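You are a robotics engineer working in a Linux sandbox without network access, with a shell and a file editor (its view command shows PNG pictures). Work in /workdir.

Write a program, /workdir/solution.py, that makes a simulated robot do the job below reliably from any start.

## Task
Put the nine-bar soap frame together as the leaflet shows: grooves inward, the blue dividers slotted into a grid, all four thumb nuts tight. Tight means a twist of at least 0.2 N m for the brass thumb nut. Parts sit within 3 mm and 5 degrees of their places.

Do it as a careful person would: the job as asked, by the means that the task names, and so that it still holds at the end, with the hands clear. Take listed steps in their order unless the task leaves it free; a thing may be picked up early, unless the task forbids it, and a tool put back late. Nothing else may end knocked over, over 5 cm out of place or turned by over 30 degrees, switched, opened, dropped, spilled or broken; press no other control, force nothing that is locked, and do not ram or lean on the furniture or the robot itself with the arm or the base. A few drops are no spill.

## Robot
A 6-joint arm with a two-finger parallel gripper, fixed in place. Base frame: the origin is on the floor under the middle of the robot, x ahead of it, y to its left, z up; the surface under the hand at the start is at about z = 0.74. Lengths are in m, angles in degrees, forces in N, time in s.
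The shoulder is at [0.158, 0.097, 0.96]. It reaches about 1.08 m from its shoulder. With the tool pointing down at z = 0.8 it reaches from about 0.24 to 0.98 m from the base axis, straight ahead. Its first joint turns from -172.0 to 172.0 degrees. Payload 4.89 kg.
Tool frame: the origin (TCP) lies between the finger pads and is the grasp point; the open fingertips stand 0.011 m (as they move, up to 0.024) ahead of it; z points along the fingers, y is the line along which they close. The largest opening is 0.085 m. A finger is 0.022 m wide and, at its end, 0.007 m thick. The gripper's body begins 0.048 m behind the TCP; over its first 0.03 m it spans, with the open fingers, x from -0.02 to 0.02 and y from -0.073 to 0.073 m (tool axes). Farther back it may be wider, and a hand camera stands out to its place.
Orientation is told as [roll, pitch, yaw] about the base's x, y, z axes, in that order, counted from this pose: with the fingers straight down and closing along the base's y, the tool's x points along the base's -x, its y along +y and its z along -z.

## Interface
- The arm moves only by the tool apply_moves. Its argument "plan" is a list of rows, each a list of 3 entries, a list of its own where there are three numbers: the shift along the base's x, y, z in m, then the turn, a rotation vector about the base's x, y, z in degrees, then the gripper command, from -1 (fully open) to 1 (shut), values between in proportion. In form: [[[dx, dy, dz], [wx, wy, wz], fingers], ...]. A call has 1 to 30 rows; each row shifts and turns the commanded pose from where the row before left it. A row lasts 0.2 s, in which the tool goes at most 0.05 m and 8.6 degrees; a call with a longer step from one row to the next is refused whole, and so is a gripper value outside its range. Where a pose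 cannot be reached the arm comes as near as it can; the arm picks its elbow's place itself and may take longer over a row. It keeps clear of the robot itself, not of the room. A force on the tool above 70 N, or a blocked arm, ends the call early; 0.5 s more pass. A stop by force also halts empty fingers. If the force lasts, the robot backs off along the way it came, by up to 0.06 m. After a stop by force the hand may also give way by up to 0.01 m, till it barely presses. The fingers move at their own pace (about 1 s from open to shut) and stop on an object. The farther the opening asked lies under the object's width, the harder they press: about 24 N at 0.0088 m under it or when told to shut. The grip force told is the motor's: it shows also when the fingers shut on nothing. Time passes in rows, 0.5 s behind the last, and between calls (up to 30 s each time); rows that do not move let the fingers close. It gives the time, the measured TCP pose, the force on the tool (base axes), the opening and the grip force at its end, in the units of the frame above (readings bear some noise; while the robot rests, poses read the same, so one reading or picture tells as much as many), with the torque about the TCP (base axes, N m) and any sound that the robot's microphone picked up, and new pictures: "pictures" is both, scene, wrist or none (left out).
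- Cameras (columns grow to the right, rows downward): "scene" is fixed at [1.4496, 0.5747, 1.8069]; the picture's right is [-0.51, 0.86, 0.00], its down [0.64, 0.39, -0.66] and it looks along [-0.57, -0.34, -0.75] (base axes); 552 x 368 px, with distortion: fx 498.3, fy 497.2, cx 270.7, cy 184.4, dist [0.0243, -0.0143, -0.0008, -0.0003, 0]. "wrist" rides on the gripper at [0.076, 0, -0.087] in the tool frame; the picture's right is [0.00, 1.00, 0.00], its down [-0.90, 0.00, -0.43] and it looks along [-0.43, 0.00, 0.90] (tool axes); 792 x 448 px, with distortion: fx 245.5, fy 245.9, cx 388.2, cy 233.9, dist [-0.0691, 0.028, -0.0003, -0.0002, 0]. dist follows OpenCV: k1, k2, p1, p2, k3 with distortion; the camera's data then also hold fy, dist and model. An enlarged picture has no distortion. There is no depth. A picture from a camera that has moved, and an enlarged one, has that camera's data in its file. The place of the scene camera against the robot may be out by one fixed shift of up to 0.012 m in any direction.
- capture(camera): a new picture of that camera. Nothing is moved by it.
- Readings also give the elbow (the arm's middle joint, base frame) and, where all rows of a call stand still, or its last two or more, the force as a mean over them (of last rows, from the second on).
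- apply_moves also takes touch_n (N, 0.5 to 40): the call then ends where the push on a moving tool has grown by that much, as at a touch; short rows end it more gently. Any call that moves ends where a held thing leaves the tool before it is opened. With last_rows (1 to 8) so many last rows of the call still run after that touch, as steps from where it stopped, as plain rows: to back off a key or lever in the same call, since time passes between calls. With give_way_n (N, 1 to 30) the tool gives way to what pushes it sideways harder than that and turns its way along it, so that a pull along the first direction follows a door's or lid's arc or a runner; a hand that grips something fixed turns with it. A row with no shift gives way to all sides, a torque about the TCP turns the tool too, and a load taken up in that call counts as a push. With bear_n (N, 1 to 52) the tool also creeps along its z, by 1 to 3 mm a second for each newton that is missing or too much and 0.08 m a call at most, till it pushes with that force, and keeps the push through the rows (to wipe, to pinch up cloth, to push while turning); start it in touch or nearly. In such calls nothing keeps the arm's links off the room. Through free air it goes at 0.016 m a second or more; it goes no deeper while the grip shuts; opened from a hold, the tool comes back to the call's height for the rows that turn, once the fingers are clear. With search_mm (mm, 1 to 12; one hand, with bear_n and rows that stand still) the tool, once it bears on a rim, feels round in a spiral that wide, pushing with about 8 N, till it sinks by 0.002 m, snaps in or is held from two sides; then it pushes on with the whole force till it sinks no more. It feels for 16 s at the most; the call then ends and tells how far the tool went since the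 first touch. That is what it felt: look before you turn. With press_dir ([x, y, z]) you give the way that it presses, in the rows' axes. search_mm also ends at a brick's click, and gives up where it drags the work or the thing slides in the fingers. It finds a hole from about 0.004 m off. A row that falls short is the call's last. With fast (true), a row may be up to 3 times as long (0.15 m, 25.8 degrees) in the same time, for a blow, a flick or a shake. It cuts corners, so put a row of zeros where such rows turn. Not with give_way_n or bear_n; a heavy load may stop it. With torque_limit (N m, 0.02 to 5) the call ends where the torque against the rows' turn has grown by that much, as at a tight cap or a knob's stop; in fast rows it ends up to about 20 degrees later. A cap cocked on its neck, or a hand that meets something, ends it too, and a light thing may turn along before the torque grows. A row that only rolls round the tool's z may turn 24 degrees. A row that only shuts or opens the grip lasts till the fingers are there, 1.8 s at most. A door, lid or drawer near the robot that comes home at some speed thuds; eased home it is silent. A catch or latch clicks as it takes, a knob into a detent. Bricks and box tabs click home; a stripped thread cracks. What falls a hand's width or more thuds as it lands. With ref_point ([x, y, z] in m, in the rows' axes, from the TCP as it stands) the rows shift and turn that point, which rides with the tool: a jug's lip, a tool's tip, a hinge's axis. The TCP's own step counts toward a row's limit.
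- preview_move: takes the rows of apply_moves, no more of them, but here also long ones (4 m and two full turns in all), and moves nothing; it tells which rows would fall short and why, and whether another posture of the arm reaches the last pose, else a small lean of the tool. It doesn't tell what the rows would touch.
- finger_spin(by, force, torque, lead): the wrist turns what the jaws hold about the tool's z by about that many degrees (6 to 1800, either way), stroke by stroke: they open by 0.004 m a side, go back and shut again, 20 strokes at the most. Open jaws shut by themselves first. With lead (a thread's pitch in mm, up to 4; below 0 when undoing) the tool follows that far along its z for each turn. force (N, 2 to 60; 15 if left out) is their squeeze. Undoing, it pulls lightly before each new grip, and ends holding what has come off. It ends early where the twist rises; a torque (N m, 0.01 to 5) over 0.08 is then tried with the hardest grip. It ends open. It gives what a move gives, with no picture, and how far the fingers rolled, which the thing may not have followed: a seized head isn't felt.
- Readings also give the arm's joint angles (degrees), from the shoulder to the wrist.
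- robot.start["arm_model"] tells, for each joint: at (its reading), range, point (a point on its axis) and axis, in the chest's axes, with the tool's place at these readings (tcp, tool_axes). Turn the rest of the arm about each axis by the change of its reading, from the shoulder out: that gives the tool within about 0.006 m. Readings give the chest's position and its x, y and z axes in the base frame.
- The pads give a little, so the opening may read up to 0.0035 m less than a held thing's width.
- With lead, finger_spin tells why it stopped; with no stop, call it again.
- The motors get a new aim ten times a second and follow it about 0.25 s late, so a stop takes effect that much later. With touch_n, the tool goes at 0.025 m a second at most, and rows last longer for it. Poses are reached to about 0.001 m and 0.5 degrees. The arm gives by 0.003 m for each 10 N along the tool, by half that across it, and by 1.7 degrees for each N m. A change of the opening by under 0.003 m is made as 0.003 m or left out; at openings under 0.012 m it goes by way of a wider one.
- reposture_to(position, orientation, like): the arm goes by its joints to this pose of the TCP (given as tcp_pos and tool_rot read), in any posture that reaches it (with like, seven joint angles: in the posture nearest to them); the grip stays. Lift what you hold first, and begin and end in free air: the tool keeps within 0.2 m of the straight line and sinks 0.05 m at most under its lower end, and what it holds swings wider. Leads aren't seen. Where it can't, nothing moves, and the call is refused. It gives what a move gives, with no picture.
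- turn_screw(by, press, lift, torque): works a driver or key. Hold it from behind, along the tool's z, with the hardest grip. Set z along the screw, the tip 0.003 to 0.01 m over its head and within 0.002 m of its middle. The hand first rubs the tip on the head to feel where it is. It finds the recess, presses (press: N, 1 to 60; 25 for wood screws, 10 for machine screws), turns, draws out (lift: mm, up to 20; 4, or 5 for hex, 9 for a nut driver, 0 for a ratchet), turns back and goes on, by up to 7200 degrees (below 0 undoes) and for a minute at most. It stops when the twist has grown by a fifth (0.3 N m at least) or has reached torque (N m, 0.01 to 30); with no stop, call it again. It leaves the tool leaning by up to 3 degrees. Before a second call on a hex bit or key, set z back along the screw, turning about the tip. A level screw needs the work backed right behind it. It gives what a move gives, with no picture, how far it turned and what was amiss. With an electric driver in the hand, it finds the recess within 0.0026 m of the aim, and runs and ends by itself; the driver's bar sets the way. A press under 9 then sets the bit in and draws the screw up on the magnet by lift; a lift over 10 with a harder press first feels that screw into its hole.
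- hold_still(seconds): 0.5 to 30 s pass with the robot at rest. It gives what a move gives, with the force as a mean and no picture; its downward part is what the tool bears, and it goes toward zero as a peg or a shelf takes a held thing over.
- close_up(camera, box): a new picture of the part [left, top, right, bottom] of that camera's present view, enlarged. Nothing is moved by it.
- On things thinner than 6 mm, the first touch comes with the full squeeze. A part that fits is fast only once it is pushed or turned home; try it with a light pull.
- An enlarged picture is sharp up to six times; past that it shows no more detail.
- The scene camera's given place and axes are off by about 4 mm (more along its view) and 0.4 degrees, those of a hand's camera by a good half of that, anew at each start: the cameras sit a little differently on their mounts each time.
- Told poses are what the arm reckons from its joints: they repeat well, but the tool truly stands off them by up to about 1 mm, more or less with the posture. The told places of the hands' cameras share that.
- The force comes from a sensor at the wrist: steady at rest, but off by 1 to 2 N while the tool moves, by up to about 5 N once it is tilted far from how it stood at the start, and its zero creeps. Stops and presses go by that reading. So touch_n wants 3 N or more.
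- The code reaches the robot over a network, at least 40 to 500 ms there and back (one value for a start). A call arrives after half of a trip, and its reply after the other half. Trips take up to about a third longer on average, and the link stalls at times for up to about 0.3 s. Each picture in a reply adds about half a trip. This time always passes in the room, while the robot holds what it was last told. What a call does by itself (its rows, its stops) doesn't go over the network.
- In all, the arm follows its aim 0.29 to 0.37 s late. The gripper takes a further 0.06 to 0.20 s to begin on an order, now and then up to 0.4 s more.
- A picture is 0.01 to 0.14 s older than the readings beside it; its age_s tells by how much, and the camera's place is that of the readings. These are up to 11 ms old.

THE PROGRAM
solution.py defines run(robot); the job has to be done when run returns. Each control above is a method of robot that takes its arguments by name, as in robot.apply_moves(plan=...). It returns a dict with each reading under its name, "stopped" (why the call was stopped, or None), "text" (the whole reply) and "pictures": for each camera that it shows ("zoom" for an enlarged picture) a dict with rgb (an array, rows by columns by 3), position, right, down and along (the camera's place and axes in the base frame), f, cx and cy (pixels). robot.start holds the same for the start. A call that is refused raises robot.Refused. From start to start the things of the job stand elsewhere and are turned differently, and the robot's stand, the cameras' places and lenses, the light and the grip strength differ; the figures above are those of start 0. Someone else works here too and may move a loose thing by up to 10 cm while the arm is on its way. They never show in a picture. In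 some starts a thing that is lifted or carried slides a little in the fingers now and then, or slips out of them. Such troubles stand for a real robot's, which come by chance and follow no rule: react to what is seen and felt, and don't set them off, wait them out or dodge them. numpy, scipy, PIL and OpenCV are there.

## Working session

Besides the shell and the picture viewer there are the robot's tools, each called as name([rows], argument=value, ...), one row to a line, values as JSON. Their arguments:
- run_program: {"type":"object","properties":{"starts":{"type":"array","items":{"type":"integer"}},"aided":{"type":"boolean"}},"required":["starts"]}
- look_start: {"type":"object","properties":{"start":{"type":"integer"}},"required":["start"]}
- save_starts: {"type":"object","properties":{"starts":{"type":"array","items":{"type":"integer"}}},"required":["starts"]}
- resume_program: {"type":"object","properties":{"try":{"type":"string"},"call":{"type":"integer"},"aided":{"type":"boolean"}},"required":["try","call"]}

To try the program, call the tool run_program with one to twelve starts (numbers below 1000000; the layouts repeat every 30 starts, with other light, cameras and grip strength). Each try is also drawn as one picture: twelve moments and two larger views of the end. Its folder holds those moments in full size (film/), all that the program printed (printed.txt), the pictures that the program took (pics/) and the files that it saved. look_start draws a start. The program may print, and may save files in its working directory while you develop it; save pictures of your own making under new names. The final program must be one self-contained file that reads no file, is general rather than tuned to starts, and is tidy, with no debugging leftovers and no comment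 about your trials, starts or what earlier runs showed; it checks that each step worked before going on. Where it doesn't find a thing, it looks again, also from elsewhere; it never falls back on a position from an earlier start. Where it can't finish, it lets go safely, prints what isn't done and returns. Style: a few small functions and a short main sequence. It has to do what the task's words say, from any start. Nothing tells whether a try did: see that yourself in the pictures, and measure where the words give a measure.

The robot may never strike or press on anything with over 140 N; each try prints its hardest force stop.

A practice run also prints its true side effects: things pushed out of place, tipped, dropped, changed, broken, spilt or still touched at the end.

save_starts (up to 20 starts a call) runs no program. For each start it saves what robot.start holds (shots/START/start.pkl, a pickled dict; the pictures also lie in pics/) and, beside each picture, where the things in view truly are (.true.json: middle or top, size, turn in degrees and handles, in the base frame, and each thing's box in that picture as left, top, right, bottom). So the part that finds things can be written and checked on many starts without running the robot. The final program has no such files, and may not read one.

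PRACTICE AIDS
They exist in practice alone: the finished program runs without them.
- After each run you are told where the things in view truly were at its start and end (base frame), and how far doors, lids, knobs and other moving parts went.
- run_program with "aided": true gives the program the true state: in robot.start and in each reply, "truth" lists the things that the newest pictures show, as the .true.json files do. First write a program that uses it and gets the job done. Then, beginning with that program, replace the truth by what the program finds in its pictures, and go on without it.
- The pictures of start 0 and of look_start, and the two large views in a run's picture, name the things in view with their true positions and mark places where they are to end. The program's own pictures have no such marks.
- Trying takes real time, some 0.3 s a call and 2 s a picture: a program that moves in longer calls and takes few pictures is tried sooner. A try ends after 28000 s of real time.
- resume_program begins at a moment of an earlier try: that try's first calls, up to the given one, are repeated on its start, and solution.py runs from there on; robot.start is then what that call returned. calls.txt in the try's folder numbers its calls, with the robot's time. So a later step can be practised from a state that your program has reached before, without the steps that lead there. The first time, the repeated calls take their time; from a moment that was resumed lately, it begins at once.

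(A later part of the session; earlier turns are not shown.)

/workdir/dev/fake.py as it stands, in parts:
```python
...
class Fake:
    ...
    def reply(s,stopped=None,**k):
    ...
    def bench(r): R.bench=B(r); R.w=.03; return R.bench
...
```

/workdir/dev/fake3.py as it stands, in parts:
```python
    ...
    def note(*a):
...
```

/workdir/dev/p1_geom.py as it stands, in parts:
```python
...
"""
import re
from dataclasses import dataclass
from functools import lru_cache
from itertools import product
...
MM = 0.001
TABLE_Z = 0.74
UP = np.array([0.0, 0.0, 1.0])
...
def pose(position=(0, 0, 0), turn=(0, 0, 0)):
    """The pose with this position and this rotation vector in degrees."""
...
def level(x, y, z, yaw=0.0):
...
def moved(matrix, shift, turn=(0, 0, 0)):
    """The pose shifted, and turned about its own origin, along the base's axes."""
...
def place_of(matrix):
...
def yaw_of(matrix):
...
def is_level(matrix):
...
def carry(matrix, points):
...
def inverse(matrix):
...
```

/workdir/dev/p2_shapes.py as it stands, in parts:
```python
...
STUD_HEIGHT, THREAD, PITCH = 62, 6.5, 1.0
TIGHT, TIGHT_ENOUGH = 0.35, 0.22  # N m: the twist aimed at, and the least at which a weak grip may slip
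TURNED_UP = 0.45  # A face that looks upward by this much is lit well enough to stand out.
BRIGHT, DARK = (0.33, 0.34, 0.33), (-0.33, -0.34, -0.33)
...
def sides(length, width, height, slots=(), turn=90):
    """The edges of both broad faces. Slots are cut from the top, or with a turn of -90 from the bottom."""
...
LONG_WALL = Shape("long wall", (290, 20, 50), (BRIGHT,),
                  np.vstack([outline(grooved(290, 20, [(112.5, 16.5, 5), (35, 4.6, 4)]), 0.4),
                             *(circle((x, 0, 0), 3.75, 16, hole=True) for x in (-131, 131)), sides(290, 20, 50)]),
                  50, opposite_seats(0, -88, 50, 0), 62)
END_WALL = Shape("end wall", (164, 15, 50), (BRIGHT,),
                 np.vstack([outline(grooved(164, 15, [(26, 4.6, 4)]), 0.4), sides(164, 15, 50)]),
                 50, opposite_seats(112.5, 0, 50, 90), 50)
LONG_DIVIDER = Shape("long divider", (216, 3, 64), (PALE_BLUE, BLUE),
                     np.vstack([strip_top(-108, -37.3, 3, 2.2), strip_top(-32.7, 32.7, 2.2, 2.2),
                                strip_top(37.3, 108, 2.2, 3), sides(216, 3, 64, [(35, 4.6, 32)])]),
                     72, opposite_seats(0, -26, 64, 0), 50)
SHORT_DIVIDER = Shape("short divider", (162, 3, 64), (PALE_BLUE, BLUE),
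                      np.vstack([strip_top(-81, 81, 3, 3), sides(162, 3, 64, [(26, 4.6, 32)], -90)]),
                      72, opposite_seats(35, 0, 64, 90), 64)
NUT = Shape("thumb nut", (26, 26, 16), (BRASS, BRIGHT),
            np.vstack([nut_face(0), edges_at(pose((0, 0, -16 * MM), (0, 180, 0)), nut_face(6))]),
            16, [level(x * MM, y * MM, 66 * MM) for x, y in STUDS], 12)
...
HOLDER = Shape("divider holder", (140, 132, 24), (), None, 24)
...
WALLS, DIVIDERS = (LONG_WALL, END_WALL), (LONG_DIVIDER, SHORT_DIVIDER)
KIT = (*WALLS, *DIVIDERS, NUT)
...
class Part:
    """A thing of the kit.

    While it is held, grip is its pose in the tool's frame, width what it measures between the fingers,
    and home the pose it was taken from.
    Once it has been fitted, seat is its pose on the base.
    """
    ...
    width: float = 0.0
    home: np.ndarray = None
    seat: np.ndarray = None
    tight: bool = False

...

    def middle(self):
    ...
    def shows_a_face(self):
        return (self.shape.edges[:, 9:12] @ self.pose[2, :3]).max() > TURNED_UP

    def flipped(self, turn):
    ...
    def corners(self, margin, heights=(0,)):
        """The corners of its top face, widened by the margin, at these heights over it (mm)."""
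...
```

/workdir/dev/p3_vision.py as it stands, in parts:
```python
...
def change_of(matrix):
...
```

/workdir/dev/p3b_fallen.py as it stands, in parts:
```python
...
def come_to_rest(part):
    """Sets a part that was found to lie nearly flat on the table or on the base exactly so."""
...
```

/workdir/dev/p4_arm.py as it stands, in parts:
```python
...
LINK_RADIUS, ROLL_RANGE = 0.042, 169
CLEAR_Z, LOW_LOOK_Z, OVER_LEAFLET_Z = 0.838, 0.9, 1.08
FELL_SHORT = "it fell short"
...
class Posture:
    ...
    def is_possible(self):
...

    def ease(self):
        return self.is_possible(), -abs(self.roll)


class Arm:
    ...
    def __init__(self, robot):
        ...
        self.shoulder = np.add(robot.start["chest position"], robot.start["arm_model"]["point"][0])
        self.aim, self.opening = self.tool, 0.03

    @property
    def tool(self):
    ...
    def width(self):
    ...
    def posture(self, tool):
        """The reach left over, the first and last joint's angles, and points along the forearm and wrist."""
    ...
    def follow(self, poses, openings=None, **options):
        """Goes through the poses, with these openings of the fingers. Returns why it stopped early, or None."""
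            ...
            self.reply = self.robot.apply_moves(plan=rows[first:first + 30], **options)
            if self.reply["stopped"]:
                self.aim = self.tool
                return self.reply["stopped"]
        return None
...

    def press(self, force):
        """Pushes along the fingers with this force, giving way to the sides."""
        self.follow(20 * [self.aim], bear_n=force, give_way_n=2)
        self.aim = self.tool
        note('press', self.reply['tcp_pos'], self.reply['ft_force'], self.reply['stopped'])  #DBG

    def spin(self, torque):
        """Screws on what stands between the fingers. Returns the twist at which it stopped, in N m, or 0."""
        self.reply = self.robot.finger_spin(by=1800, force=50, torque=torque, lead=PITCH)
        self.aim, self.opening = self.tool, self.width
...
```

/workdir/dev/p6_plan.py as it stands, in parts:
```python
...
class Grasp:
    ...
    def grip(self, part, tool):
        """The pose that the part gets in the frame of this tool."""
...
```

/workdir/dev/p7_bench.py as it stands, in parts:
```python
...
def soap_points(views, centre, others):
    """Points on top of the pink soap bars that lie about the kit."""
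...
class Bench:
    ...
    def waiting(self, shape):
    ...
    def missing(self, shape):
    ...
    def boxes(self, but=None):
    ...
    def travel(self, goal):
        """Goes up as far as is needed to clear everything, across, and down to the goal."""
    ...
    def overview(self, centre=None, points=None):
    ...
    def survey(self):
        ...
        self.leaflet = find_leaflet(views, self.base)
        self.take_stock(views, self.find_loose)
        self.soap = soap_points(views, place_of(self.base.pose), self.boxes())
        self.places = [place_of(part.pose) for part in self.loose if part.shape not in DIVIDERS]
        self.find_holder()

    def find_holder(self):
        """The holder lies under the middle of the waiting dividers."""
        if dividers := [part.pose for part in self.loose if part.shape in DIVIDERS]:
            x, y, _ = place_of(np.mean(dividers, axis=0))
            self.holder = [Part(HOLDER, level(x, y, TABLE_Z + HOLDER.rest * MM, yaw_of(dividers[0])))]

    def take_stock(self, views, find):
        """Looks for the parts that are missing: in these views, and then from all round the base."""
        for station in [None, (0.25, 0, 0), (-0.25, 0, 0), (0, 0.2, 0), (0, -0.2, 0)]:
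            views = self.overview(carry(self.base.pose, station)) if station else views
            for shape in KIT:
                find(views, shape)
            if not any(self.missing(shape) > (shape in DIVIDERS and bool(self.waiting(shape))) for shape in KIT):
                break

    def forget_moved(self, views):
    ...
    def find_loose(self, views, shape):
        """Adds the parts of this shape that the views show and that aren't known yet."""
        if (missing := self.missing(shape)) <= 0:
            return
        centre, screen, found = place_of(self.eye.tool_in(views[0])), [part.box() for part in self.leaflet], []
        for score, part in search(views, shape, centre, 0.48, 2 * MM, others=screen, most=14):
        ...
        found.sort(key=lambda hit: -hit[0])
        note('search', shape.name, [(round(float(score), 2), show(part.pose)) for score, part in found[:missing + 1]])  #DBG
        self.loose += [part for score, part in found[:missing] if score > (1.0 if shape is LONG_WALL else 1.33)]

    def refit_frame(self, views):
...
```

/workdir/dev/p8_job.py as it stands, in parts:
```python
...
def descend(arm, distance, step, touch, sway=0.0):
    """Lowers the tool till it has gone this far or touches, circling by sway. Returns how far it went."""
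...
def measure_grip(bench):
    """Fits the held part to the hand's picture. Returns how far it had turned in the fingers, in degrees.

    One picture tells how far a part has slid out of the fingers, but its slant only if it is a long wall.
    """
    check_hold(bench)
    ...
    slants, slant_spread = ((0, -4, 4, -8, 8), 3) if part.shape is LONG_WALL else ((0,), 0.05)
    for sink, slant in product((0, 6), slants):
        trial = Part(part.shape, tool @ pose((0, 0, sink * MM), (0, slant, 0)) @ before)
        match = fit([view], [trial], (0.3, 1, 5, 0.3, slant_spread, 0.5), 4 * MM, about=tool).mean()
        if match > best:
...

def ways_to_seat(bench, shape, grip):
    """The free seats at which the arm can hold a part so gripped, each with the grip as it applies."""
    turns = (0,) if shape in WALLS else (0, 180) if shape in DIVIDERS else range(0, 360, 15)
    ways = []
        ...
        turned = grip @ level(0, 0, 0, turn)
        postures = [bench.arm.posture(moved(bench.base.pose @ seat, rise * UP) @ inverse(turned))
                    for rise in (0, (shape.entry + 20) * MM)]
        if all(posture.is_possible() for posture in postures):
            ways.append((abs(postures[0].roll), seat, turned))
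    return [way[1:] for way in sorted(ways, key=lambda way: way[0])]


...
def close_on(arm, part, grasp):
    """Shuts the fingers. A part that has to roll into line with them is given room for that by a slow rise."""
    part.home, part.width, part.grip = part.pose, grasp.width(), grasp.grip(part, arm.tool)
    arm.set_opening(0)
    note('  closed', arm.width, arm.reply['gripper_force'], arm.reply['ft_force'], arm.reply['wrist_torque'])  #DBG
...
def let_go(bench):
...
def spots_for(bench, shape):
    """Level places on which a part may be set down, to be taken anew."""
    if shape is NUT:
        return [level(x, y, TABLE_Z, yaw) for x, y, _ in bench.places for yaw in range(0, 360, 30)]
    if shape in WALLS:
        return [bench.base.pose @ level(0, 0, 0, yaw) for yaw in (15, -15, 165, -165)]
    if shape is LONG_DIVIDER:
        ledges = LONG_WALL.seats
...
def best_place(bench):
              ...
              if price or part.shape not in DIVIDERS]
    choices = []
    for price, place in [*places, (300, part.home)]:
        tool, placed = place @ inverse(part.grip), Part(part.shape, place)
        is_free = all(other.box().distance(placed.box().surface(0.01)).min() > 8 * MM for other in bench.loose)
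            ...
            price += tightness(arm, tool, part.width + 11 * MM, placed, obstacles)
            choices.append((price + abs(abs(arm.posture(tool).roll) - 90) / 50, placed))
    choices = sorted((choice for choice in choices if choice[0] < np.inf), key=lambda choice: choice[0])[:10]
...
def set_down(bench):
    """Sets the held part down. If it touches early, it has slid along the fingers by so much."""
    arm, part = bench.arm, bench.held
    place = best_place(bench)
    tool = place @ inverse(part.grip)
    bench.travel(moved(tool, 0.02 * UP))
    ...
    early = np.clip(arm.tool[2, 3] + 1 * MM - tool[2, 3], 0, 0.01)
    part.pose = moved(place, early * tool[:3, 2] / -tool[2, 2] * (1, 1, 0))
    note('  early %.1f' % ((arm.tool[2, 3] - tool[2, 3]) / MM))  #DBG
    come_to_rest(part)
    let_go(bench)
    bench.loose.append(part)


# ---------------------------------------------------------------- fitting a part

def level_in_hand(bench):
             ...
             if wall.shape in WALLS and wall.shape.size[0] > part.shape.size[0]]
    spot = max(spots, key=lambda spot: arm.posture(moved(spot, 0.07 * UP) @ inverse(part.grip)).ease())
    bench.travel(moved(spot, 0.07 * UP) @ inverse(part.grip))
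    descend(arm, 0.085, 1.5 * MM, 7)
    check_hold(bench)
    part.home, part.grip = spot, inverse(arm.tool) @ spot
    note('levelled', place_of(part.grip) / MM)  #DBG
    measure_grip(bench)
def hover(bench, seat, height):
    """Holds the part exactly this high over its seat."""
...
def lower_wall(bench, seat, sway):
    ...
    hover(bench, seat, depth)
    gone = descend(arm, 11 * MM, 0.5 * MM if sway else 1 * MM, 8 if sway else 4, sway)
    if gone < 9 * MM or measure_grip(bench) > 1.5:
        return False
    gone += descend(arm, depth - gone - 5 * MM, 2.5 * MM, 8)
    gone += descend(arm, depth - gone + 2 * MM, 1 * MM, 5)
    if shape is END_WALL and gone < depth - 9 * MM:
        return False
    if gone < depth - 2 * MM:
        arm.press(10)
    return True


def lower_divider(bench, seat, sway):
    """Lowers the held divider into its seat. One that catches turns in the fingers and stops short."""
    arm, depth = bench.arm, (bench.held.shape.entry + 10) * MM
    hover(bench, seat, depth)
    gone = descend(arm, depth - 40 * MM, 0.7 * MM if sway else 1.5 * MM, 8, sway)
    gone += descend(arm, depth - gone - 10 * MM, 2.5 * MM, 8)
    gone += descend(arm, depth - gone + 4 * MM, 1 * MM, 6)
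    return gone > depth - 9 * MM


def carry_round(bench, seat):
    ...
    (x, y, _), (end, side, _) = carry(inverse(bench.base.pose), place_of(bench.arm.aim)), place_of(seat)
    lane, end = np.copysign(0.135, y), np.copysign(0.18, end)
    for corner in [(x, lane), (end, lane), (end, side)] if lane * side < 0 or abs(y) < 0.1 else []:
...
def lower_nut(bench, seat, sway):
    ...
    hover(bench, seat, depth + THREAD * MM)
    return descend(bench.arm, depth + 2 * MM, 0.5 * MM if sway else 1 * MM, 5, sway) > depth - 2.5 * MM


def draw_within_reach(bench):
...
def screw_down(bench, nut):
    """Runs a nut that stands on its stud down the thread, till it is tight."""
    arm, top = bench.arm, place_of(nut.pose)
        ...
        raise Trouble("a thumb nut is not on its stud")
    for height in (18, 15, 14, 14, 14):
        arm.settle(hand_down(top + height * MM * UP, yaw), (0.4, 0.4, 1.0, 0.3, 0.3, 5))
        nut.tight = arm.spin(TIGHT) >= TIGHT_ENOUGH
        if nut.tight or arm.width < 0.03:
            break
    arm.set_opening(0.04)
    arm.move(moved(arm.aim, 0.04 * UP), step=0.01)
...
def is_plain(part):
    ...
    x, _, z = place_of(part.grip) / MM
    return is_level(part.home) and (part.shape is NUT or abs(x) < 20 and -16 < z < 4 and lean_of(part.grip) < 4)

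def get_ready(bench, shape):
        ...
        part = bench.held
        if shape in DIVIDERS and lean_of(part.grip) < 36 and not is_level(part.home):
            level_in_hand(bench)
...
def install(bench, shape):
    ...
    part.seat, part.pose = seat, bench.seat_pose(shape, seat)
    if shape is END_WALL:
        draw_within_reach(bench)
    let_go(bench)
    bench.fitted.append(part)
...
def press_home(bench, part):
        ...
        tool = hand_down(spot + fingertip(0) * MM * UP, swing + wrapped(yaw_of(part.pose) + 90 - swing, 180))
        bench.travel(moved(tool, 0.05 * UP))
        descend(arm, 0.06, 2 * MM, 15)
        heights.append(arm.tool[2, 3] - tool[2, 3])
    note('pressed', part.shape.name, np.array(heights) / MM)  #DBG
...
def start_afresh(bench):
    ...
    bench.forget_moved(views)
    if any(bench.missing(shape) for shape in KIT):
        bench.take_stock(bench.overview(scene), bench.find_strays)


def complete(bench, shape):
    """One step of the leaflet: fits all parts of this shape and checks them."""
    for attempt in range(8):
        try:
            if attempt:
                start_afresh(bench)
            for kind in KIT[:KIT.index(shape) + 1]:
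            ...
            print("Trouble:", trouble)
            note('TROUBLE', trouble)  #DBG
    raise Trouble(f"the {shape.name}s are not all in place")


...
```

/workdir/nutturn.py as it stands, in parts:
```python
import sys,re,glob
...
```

```bash
cd /workdir/dev
python3 - <<'E'
def sub(f,*pairs):
    s=open(f).read()
    for a,b in pairs:
        assert s.count(a)==1,(f,a,s.count(a))
        s=s.replace(a,b)
    open(f,'w').write(s)
sub('p2_shapes.py',
("TIGHT, TIGHT_ENOUGH = 0.35, 0.22  # N m: the twist aimed at, and the least at which a weak grip may slip\n",
 "TIGHT, TIGHT_ENOUGH = 0.35, 0.21  # N m: the twist aimed at, and the least that will do with a weak grip\nGRIP_LEVER = 0.0098  # m: the twist that each newton of grip passes to a nut without slipping\n"),
("""    While it is held, grip is its pose in the tool's frame, width what it measures between the fingers,
    and home the pose it was taken from.
    Once it has been fitted, seat is its pose on the base.""","""    While it is held, grip is its pose in the tool's frame, width what it measures between the fingers, and home
    the pose it was taken from; square tells whether it stood level in them. Once fitted, seat is its pose on the base."""),
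("    home: np.ndarray = None\n","    home: np.ndarray = None\n    square: bool = False\n"),
("""        return (self.shape.edges[:, 9:12] @ self.pose[2, :3]).max() > TURNED_UP
""","""        return (self.shape.edges[:, 9:12] @ self.pose[2, :3]).max() > (0.99 if self.shape is NUT else TURNED_UP)
"""))
sub('p4_arm.py',
("0.838, 0.9, 1.08","0.845, 0.9, 1.08"),
("self.aim, self.opening = self.tool, 0.03\n","self.aim, self.opening, self.strength = self.tool, 0.03, 0.0\n"),
("""            if self.reply["stopped"]:
                self.aim = self.tool
""","""            self.strength = max(self.strength, self.reply["gripper_force"])
            if self.reply["stopped"]:
                self.aim = self.tool
"""),
('''    def press(self, force):
        """Pushes along the fingers with this force, giving way to the sides."""
        self.follow(20 * [self.aim], bear_n=force, give_way_n=2)
        self.aim = self.tool
        note('press', self.reply['tcp_pos'], self.reply['ft_force'], self.reply['stopped'])  #DBG
''','''    def press(self, force, **options):
        """Pushes along the fingers with this force. Returns how far the tool sank."""
        start = self.tool[2, 3]
        first = self.tool  #DBG
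        self.follow(20 * [self.aim], bear_n=force, **options)
        self.aim = self.tool
        note('press', change_of(inverse(first) @ self.tool), self.reply['ft_force'], self.reply['stopped'], self.reply['text'].split('chest axes')[-1][55:])  #DBG
        return start - self.tool[2, 3]
'''),
("    def spin(self, torque):","    def spin(self, degrees, torque):"),
("by=1800, force=50","by=degrees, force=50"))
sub('p7_bench.py',
("""        self.take_stock(views, self.find_loose)
        self.soap = soap_points(views, place_of(self.base.pose), self.boxes())
        self.places = [place_of(part.pose) for part in self.loose if part.shape not in DIVIDERS]
        self.find_holder()
""","""        self.take_stock(views, self.find_loose, (*WALLS, LONG_DIVIDER, NUT))
        self.find_holder()
        self.soap = soap_points(views, place_of(self.base.pose), self.boxes())
        self.places = [place_of(part.pose) for part in self.loose if part.shape not in DIVIDERS]
"""),
('''        """The holder lies under the middle of the waiting dividers."""
        if dividers := [part.pose for part in self.loose if part.shape in DIVIDERS]:
            x, y, _ = place_of(np.mean(dividers, axis=0))
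            self.holder = [Part(HOLDER, level(x, y, TABLE_Z + HOLDER.rest * MM, yaw_of(dividers[0])))]

    def take_stock(self, views, find):
        """Looks for the parts that are missing: in these views, and then from all round the base."""
        for station in [None, (0.25, 0, 0), (-0.25, 0, 0), (0, 0.2, 0), (0, -0.2, 0)]:
            views = self.overview(carry(self.base.pose, station)) if station else views
            for shape in KIT:
                find(views, shape)
            if not any(self.missing(shape) > (shape in DIVIDERS and bool(self.waiting(shape))) for shape in KIT):
                break
''','''        """Finds the short dividers from right above the long ones, which hide them from afar, and so their holder."""
        for first in self.waiting(LONG_DIVIDER)[:1]:
            self.find_loose(self.overview(first.middle(), first.corners(125)), SHORT_DIVIDER)
            x, y, _ = np.mean([part.middle() for part in self.loose if part.shape in DIVIDERS], axis=0)
            self.holder = [Part(HOLDER, level(x, y, TABLE_Z + HOLDER.rest * MM, yaw_of(first.pose)))]

    def take_stock(self, views, find, shapes=KIT):
        """Looks for the parts that are missing: in these views, and then from all round the base."""
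        for station in [None, (0.25, 0, 0), (-0.25, 0, 0), (0, 0.2, 0), (0, -0.2, 0)]:
            views = self.overview(carry(self.base.pose, station)) if station else views
            for shape in shapes:
                find(views, shape)
            if not any(self.missing(shape) for shape in shapes):
                break

    def find_lost(self, place):
        """Looks for the parts that are missing, however they lie, and first round this place."""
        if any(self.missing(shape) for shape in KIT):
            self.take_stock(self.overview(place), self.find_strays)
'''),
('''        """Adds the parts of this shape that the views show and that aren't known yet."""
        if (missing := self.missing(shape)) <= 0:
            return
''','''        """Adds the standing parts of this shape that aren't known yet. The dividers stand close together."""
        if self.missing(shape) <= 0:
            return
'''),
("for score, part in found[:missing + 1]])  #DBG\n        self.loose += [part for score, part in found[:missing] if score > (1.0 if shape is LONG_WALL else 1.33)]\n",
 """for score, part in found[:self.missing(shape) + 1]])  #DBG
        for score, part in found:
            gaps = [np.linalg.norm(part.middle() - other.middle()) for other in self.waiting(LONG_DIVIDER)]
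            is_apart = shape in DIVIDERS and min(gaps, default=0) > 0.12
            if self.missing(shape) > 0 and score > (1.0 if shape is LONG_WALL else 1.33) and not is_apart:
                self.loose.append(part)
"""))
sub('p8_job.py',
('''    One picture tells how far a part has slid out of the fingers, but its slant only if it is a long wall.
''','''    One picture tells a part's slant only if it is a long wall, and how far it has slid out of the fingers
    unless it is a short divider, whose end lies straight under the camera.
'''),
("""    for sink, slant in product((0, 6), slants):
""","""    sinks, sink_spread = ((0,), 0.05) if part.shape is SHORT_DIVIDER else ((0, 6, 14, 22), 5)
    for sink, slant in product(sinks, slants):
"""),
("(0.3, 1, 5, 0.3, slant_spread, 0.5)","(0.3, 1, sink_spread, 0.3, slant_spread, 0.5)"),
('''def ways_to_seat(bench, shape, grip):
    """The free seats at which the arm can hold a part so gripped, each with the grip as it applies."""
''','''def bother(arm, tool):
    """How far the hand has to turn and to go to this pose, with its last joint kept away from its stops."""
    now, then = arm.posture(arm.aim), arm.posture(tool)
    way = np.linalg.norm(place_of(tool) - place_of(arm.aim))
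    return abs(then.roll - now.roll) + 3 * max(abs(then.roll) - 110, 0) + 200 * way if then.is_possible() else np.inf


def ways_to_seat(bench, shape, grip):
    """The free seats at which the arm can hold a part so gripped, each with the grip as it applies."""
'''),
("""        postures = [bench.arm.posture(moved(bench.base.pose @ seat, rise * UP) @ inverse(turned))
                    for rise in (0, (shape.entry + 20) * MM)]
        if all(posture.is_possible() for posture in postures):
            ways.append((abs(postures[0].roll), seat, turned))
    return [way[1:] for way in sorted(ways, key=lambda way: way[0])]
""","""        tools = [moved(bench.base.pose @ seat, rise * MM * UP) @ inverse(turned) for rise in (0, shape.entry + 20)]
        ways.append((max(bother(bench.arm, tool) for tool in tools), seat, turned))
    return [way[1:] for way in sorted(ways, key=lambda way: way[0]) if way[0] < np.inf]
"""),
("""    part.home, part.width, part.grip = part.pose, grasp.width(), grasp.grip(part, arm.tool)
""","""    part.home, part.square = part.pose, is_level(part.pose)
    part.width, part.grip = grasp.width(), grasp.grip(part, arm.tool)
"""),
("""    choices = []
    for price, place in [*places, (300, part.home)]:
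""","""    places.append((300, part.home))
    choices = []
    for price, place in places + [(price + 40, moved(place, 3 * MM * UP)) for price, place in places]:
"""),
("choices.append((price + abs(abs(arm.posture(tool).roll) - 90) / 50, placed))",
 "choices.append((price + abs(abs(arm.posture(tool).roll) - 90) / 50 + (part.shape is NUT) * bother(arm, tool) / 20, placed))"),
("""    part.pose = moved(place, early * tool[:3, 2] / -tool[2, 2] * (1, 1, 0))
    note('  early %.1f' % ((arm.tool[2, 3] - tool[2, 3]) / MM))  #DBG
    come_to_rest(part)
    let_go(bench)
    bench.loose.append(part)
""","""    part.pose = moved(place, early * tool[:3, 2] / -tool[2, 2] * (1, 1, 0))
    note('  early %.1f' % ((arm.tool[2, 3] - tool[2, 3]) / MM))  #DBG
    come_to_rest(part)
    let_go(bench)
    if part.shape is NUT and not is_level(place):
        bench.find_lost(part.middle())
    else:
        bench.loose.append(part)
"""),
('''    """Sets the held part down. If it touches early, it has slid along the fingers by so much."""''',
 '''    """Sets the held part down.

    If it touches early, it has slid along the fingers by so much. A nut that is not stood upright may roll or topple.
    """'''),
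("""    spot = max(spots, key=lambda spot: arm.posture(moved(spot, 0.07 * UP) @ inverse(part.grip)).ease())
""","""    spot = min(spots, key=lambda spot: bother(arm, moved(spot, 0.07 * UP) @ inverse(part.grip)))
"""),
("    part.home, part.grip = spot, inverse(arm.tool) @ spot\n","    part.square, part.grip = True, inverse(arm.tool) @ spot\n"),
("""    gone = descend(arm, 11 * MM, 0.5 * MM if sway else 1 * MM, 8 if sway else 4, sway)
    if gone < 9 * MM or measure_grip(bench) > 1.5:
""","""    gone = descend(arm, 12 * MM, 0.5 * MM if sway else 1 * MM, 8 if sway else 4, sway)
    if gone < 10 * MM or measure_grip(bench) > 0.6:
"""),
("""    if shape is END_WALL and gone < depth - 9 * MM:
        return False
    if gone < depth - 2 * MM:
        arm.press(10)
    return True
""","""    if gone < depth - 2 * MM and (shape is LONG_WALL or gone > depth - 9 * MM):
        gone += arm.press(10, give_way_n=2)
    return gone > depth - 9 * MM
"""),
('''    """Lowers the held divider into its seat. One that catches turns in the fingers and stops short."""
    arm, depth = bench.arm, (bench.held.shape.entry + 10) * MM
    hover(bench, seat, depth)
    gone = descend(arm, depth - 40 * MM, 0.7 * MM if sway else 1.5 * MM, 8, sway)
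    gone += descend(arm, depth - gone - 10 * MM, 2.5 * MM, 8)
    gone += descend(arm, depth - gone + 4 * MM, 1 * MM, 6)
    return gone > depth - 9 * MM
''','''    """Lowers the held divider into its seat. One that catches stops farther short than one that has slid unseen."""
    arm, shape = bench.arm, bench.held.shape
    depth = (shape.entry + 15) * MM
    hover(bench, seat, depth)
    gone = descend(arm, depth - 40 * MM, 0.7 * MM if sway else 1.5 * MM, 8, sway)
    gone += descend(arm, depth - gone - 10 * MM, 2 * MM, 8)
    gone += descend(arm, depth - gone + 4 * MM, 1 * MM, 6)
    return gone > depth - (30 if shape is SHORT_DIVIDER else 14) * MM
'''),
("lane, end = np.copysign(0.135, y), np.copysign(0.18, end)","lane, end = np.copysign(0.16, y), np.copysign(0.2, end)"),
("""    return descend(bench.arm, depth + 2 * MM, 0.5 * MM if sway else 1 * MM, 5, sway) > depth - 2.5 * MM
""","""    gone = descend(bench.arm, depth + 2 * MM, 0.5 * MM if sway else 1 * MM, 5, sway)
    if gone < depth - 2.5 * MM:
        gone += bench.arm.press(8, search_mm=4)
    return depth - 2.5 * MM < gone < depth + 4 * MM
"""),
("""    for height in (18, 15, 14, 14, 14):
""","""    twist = float(np.clip(GRIP_LEVER * arm.strength, TIGHT_ENOUGH, TIGHT))
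    for height in (18, 15, 14, 14, 14):
"""),
("""        nut.tight = arm.spin(TIGHT) >= TIGHT_ENOUGH
        if nut.tight or arm.width < 0.03:
            break
""","""        nut.tight = arm.spin(1800, twist) >= TIGHT_ENOUGH
        if nut.tight or arm.width < 0.03:
            break
    if nut.tight and twist < TIGHT:
        arm.spin(150, TIGHT)
"""),
('''    """Runs a nut that stands on its stud down the thread, till it is tight."""''','''    """Runs a nut that stands on its stud down the thread till it is tight. A weak grip then turns on till it slips."""'''),
("    return is_level(part.home) and (","    return part.square and ("),
("and not is_level(part.home):","and not part.square:"),
("""    if shape is END_WALL:
        draw_within_reach(bench)
""","""    if shape is NUT:
        part.pose = moved(part.pose, (place_of(arm.tool @ part.grip) - place_of(part.pose)) * (1, 1, 0))
    if shape is END_WALL:
        draw_within_reach(bench)
"""),
("""        bench.travel(moved(tool, 0.05 * UP))
        descend(arm, 0.06, 2 * MM, 15)
""","""        bench.travel(moved(tool, 0.075 * UP))
        descend(arm, 0.085, 2 * MM, 15)
"""),
("""    if any(bench.missing(shape) for shape in KIT):
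        bench.take_stock(bench.overview(scene), bench.find_strays)
""","""    bench.find_lost(scene)
"""),
('''    """One step of the leaflet: fits all parts of this shape and checks them."""
    for attempt in range(8):
        try:
            if attempt:
''','''    """One step of the leaflet: fits all parts of this shape and checks them. Gives up on a trouble that persists."""
    troubles = Counter()
    while max(troubles.values(), default=0) < 5:
        try:
            if troubles:
'''),
("""            note('TROUBLE', trouble)  #DBG
    raise""","""            note('TROUBLE', trouble)  #DBG
            troubles[str(trouble), len(bench.fitted)] += 1
    raise"""))
sub('p4_arm.py',("""
    def ease(self):
        return self.is_possible(), -abs(self.roll)
""",""))
sub('p1_geom.py',("import re\n","import re\nfrom collections import Counter\n"))
E
grep -n "ease()" p*.py
```

```text
(no output)
```

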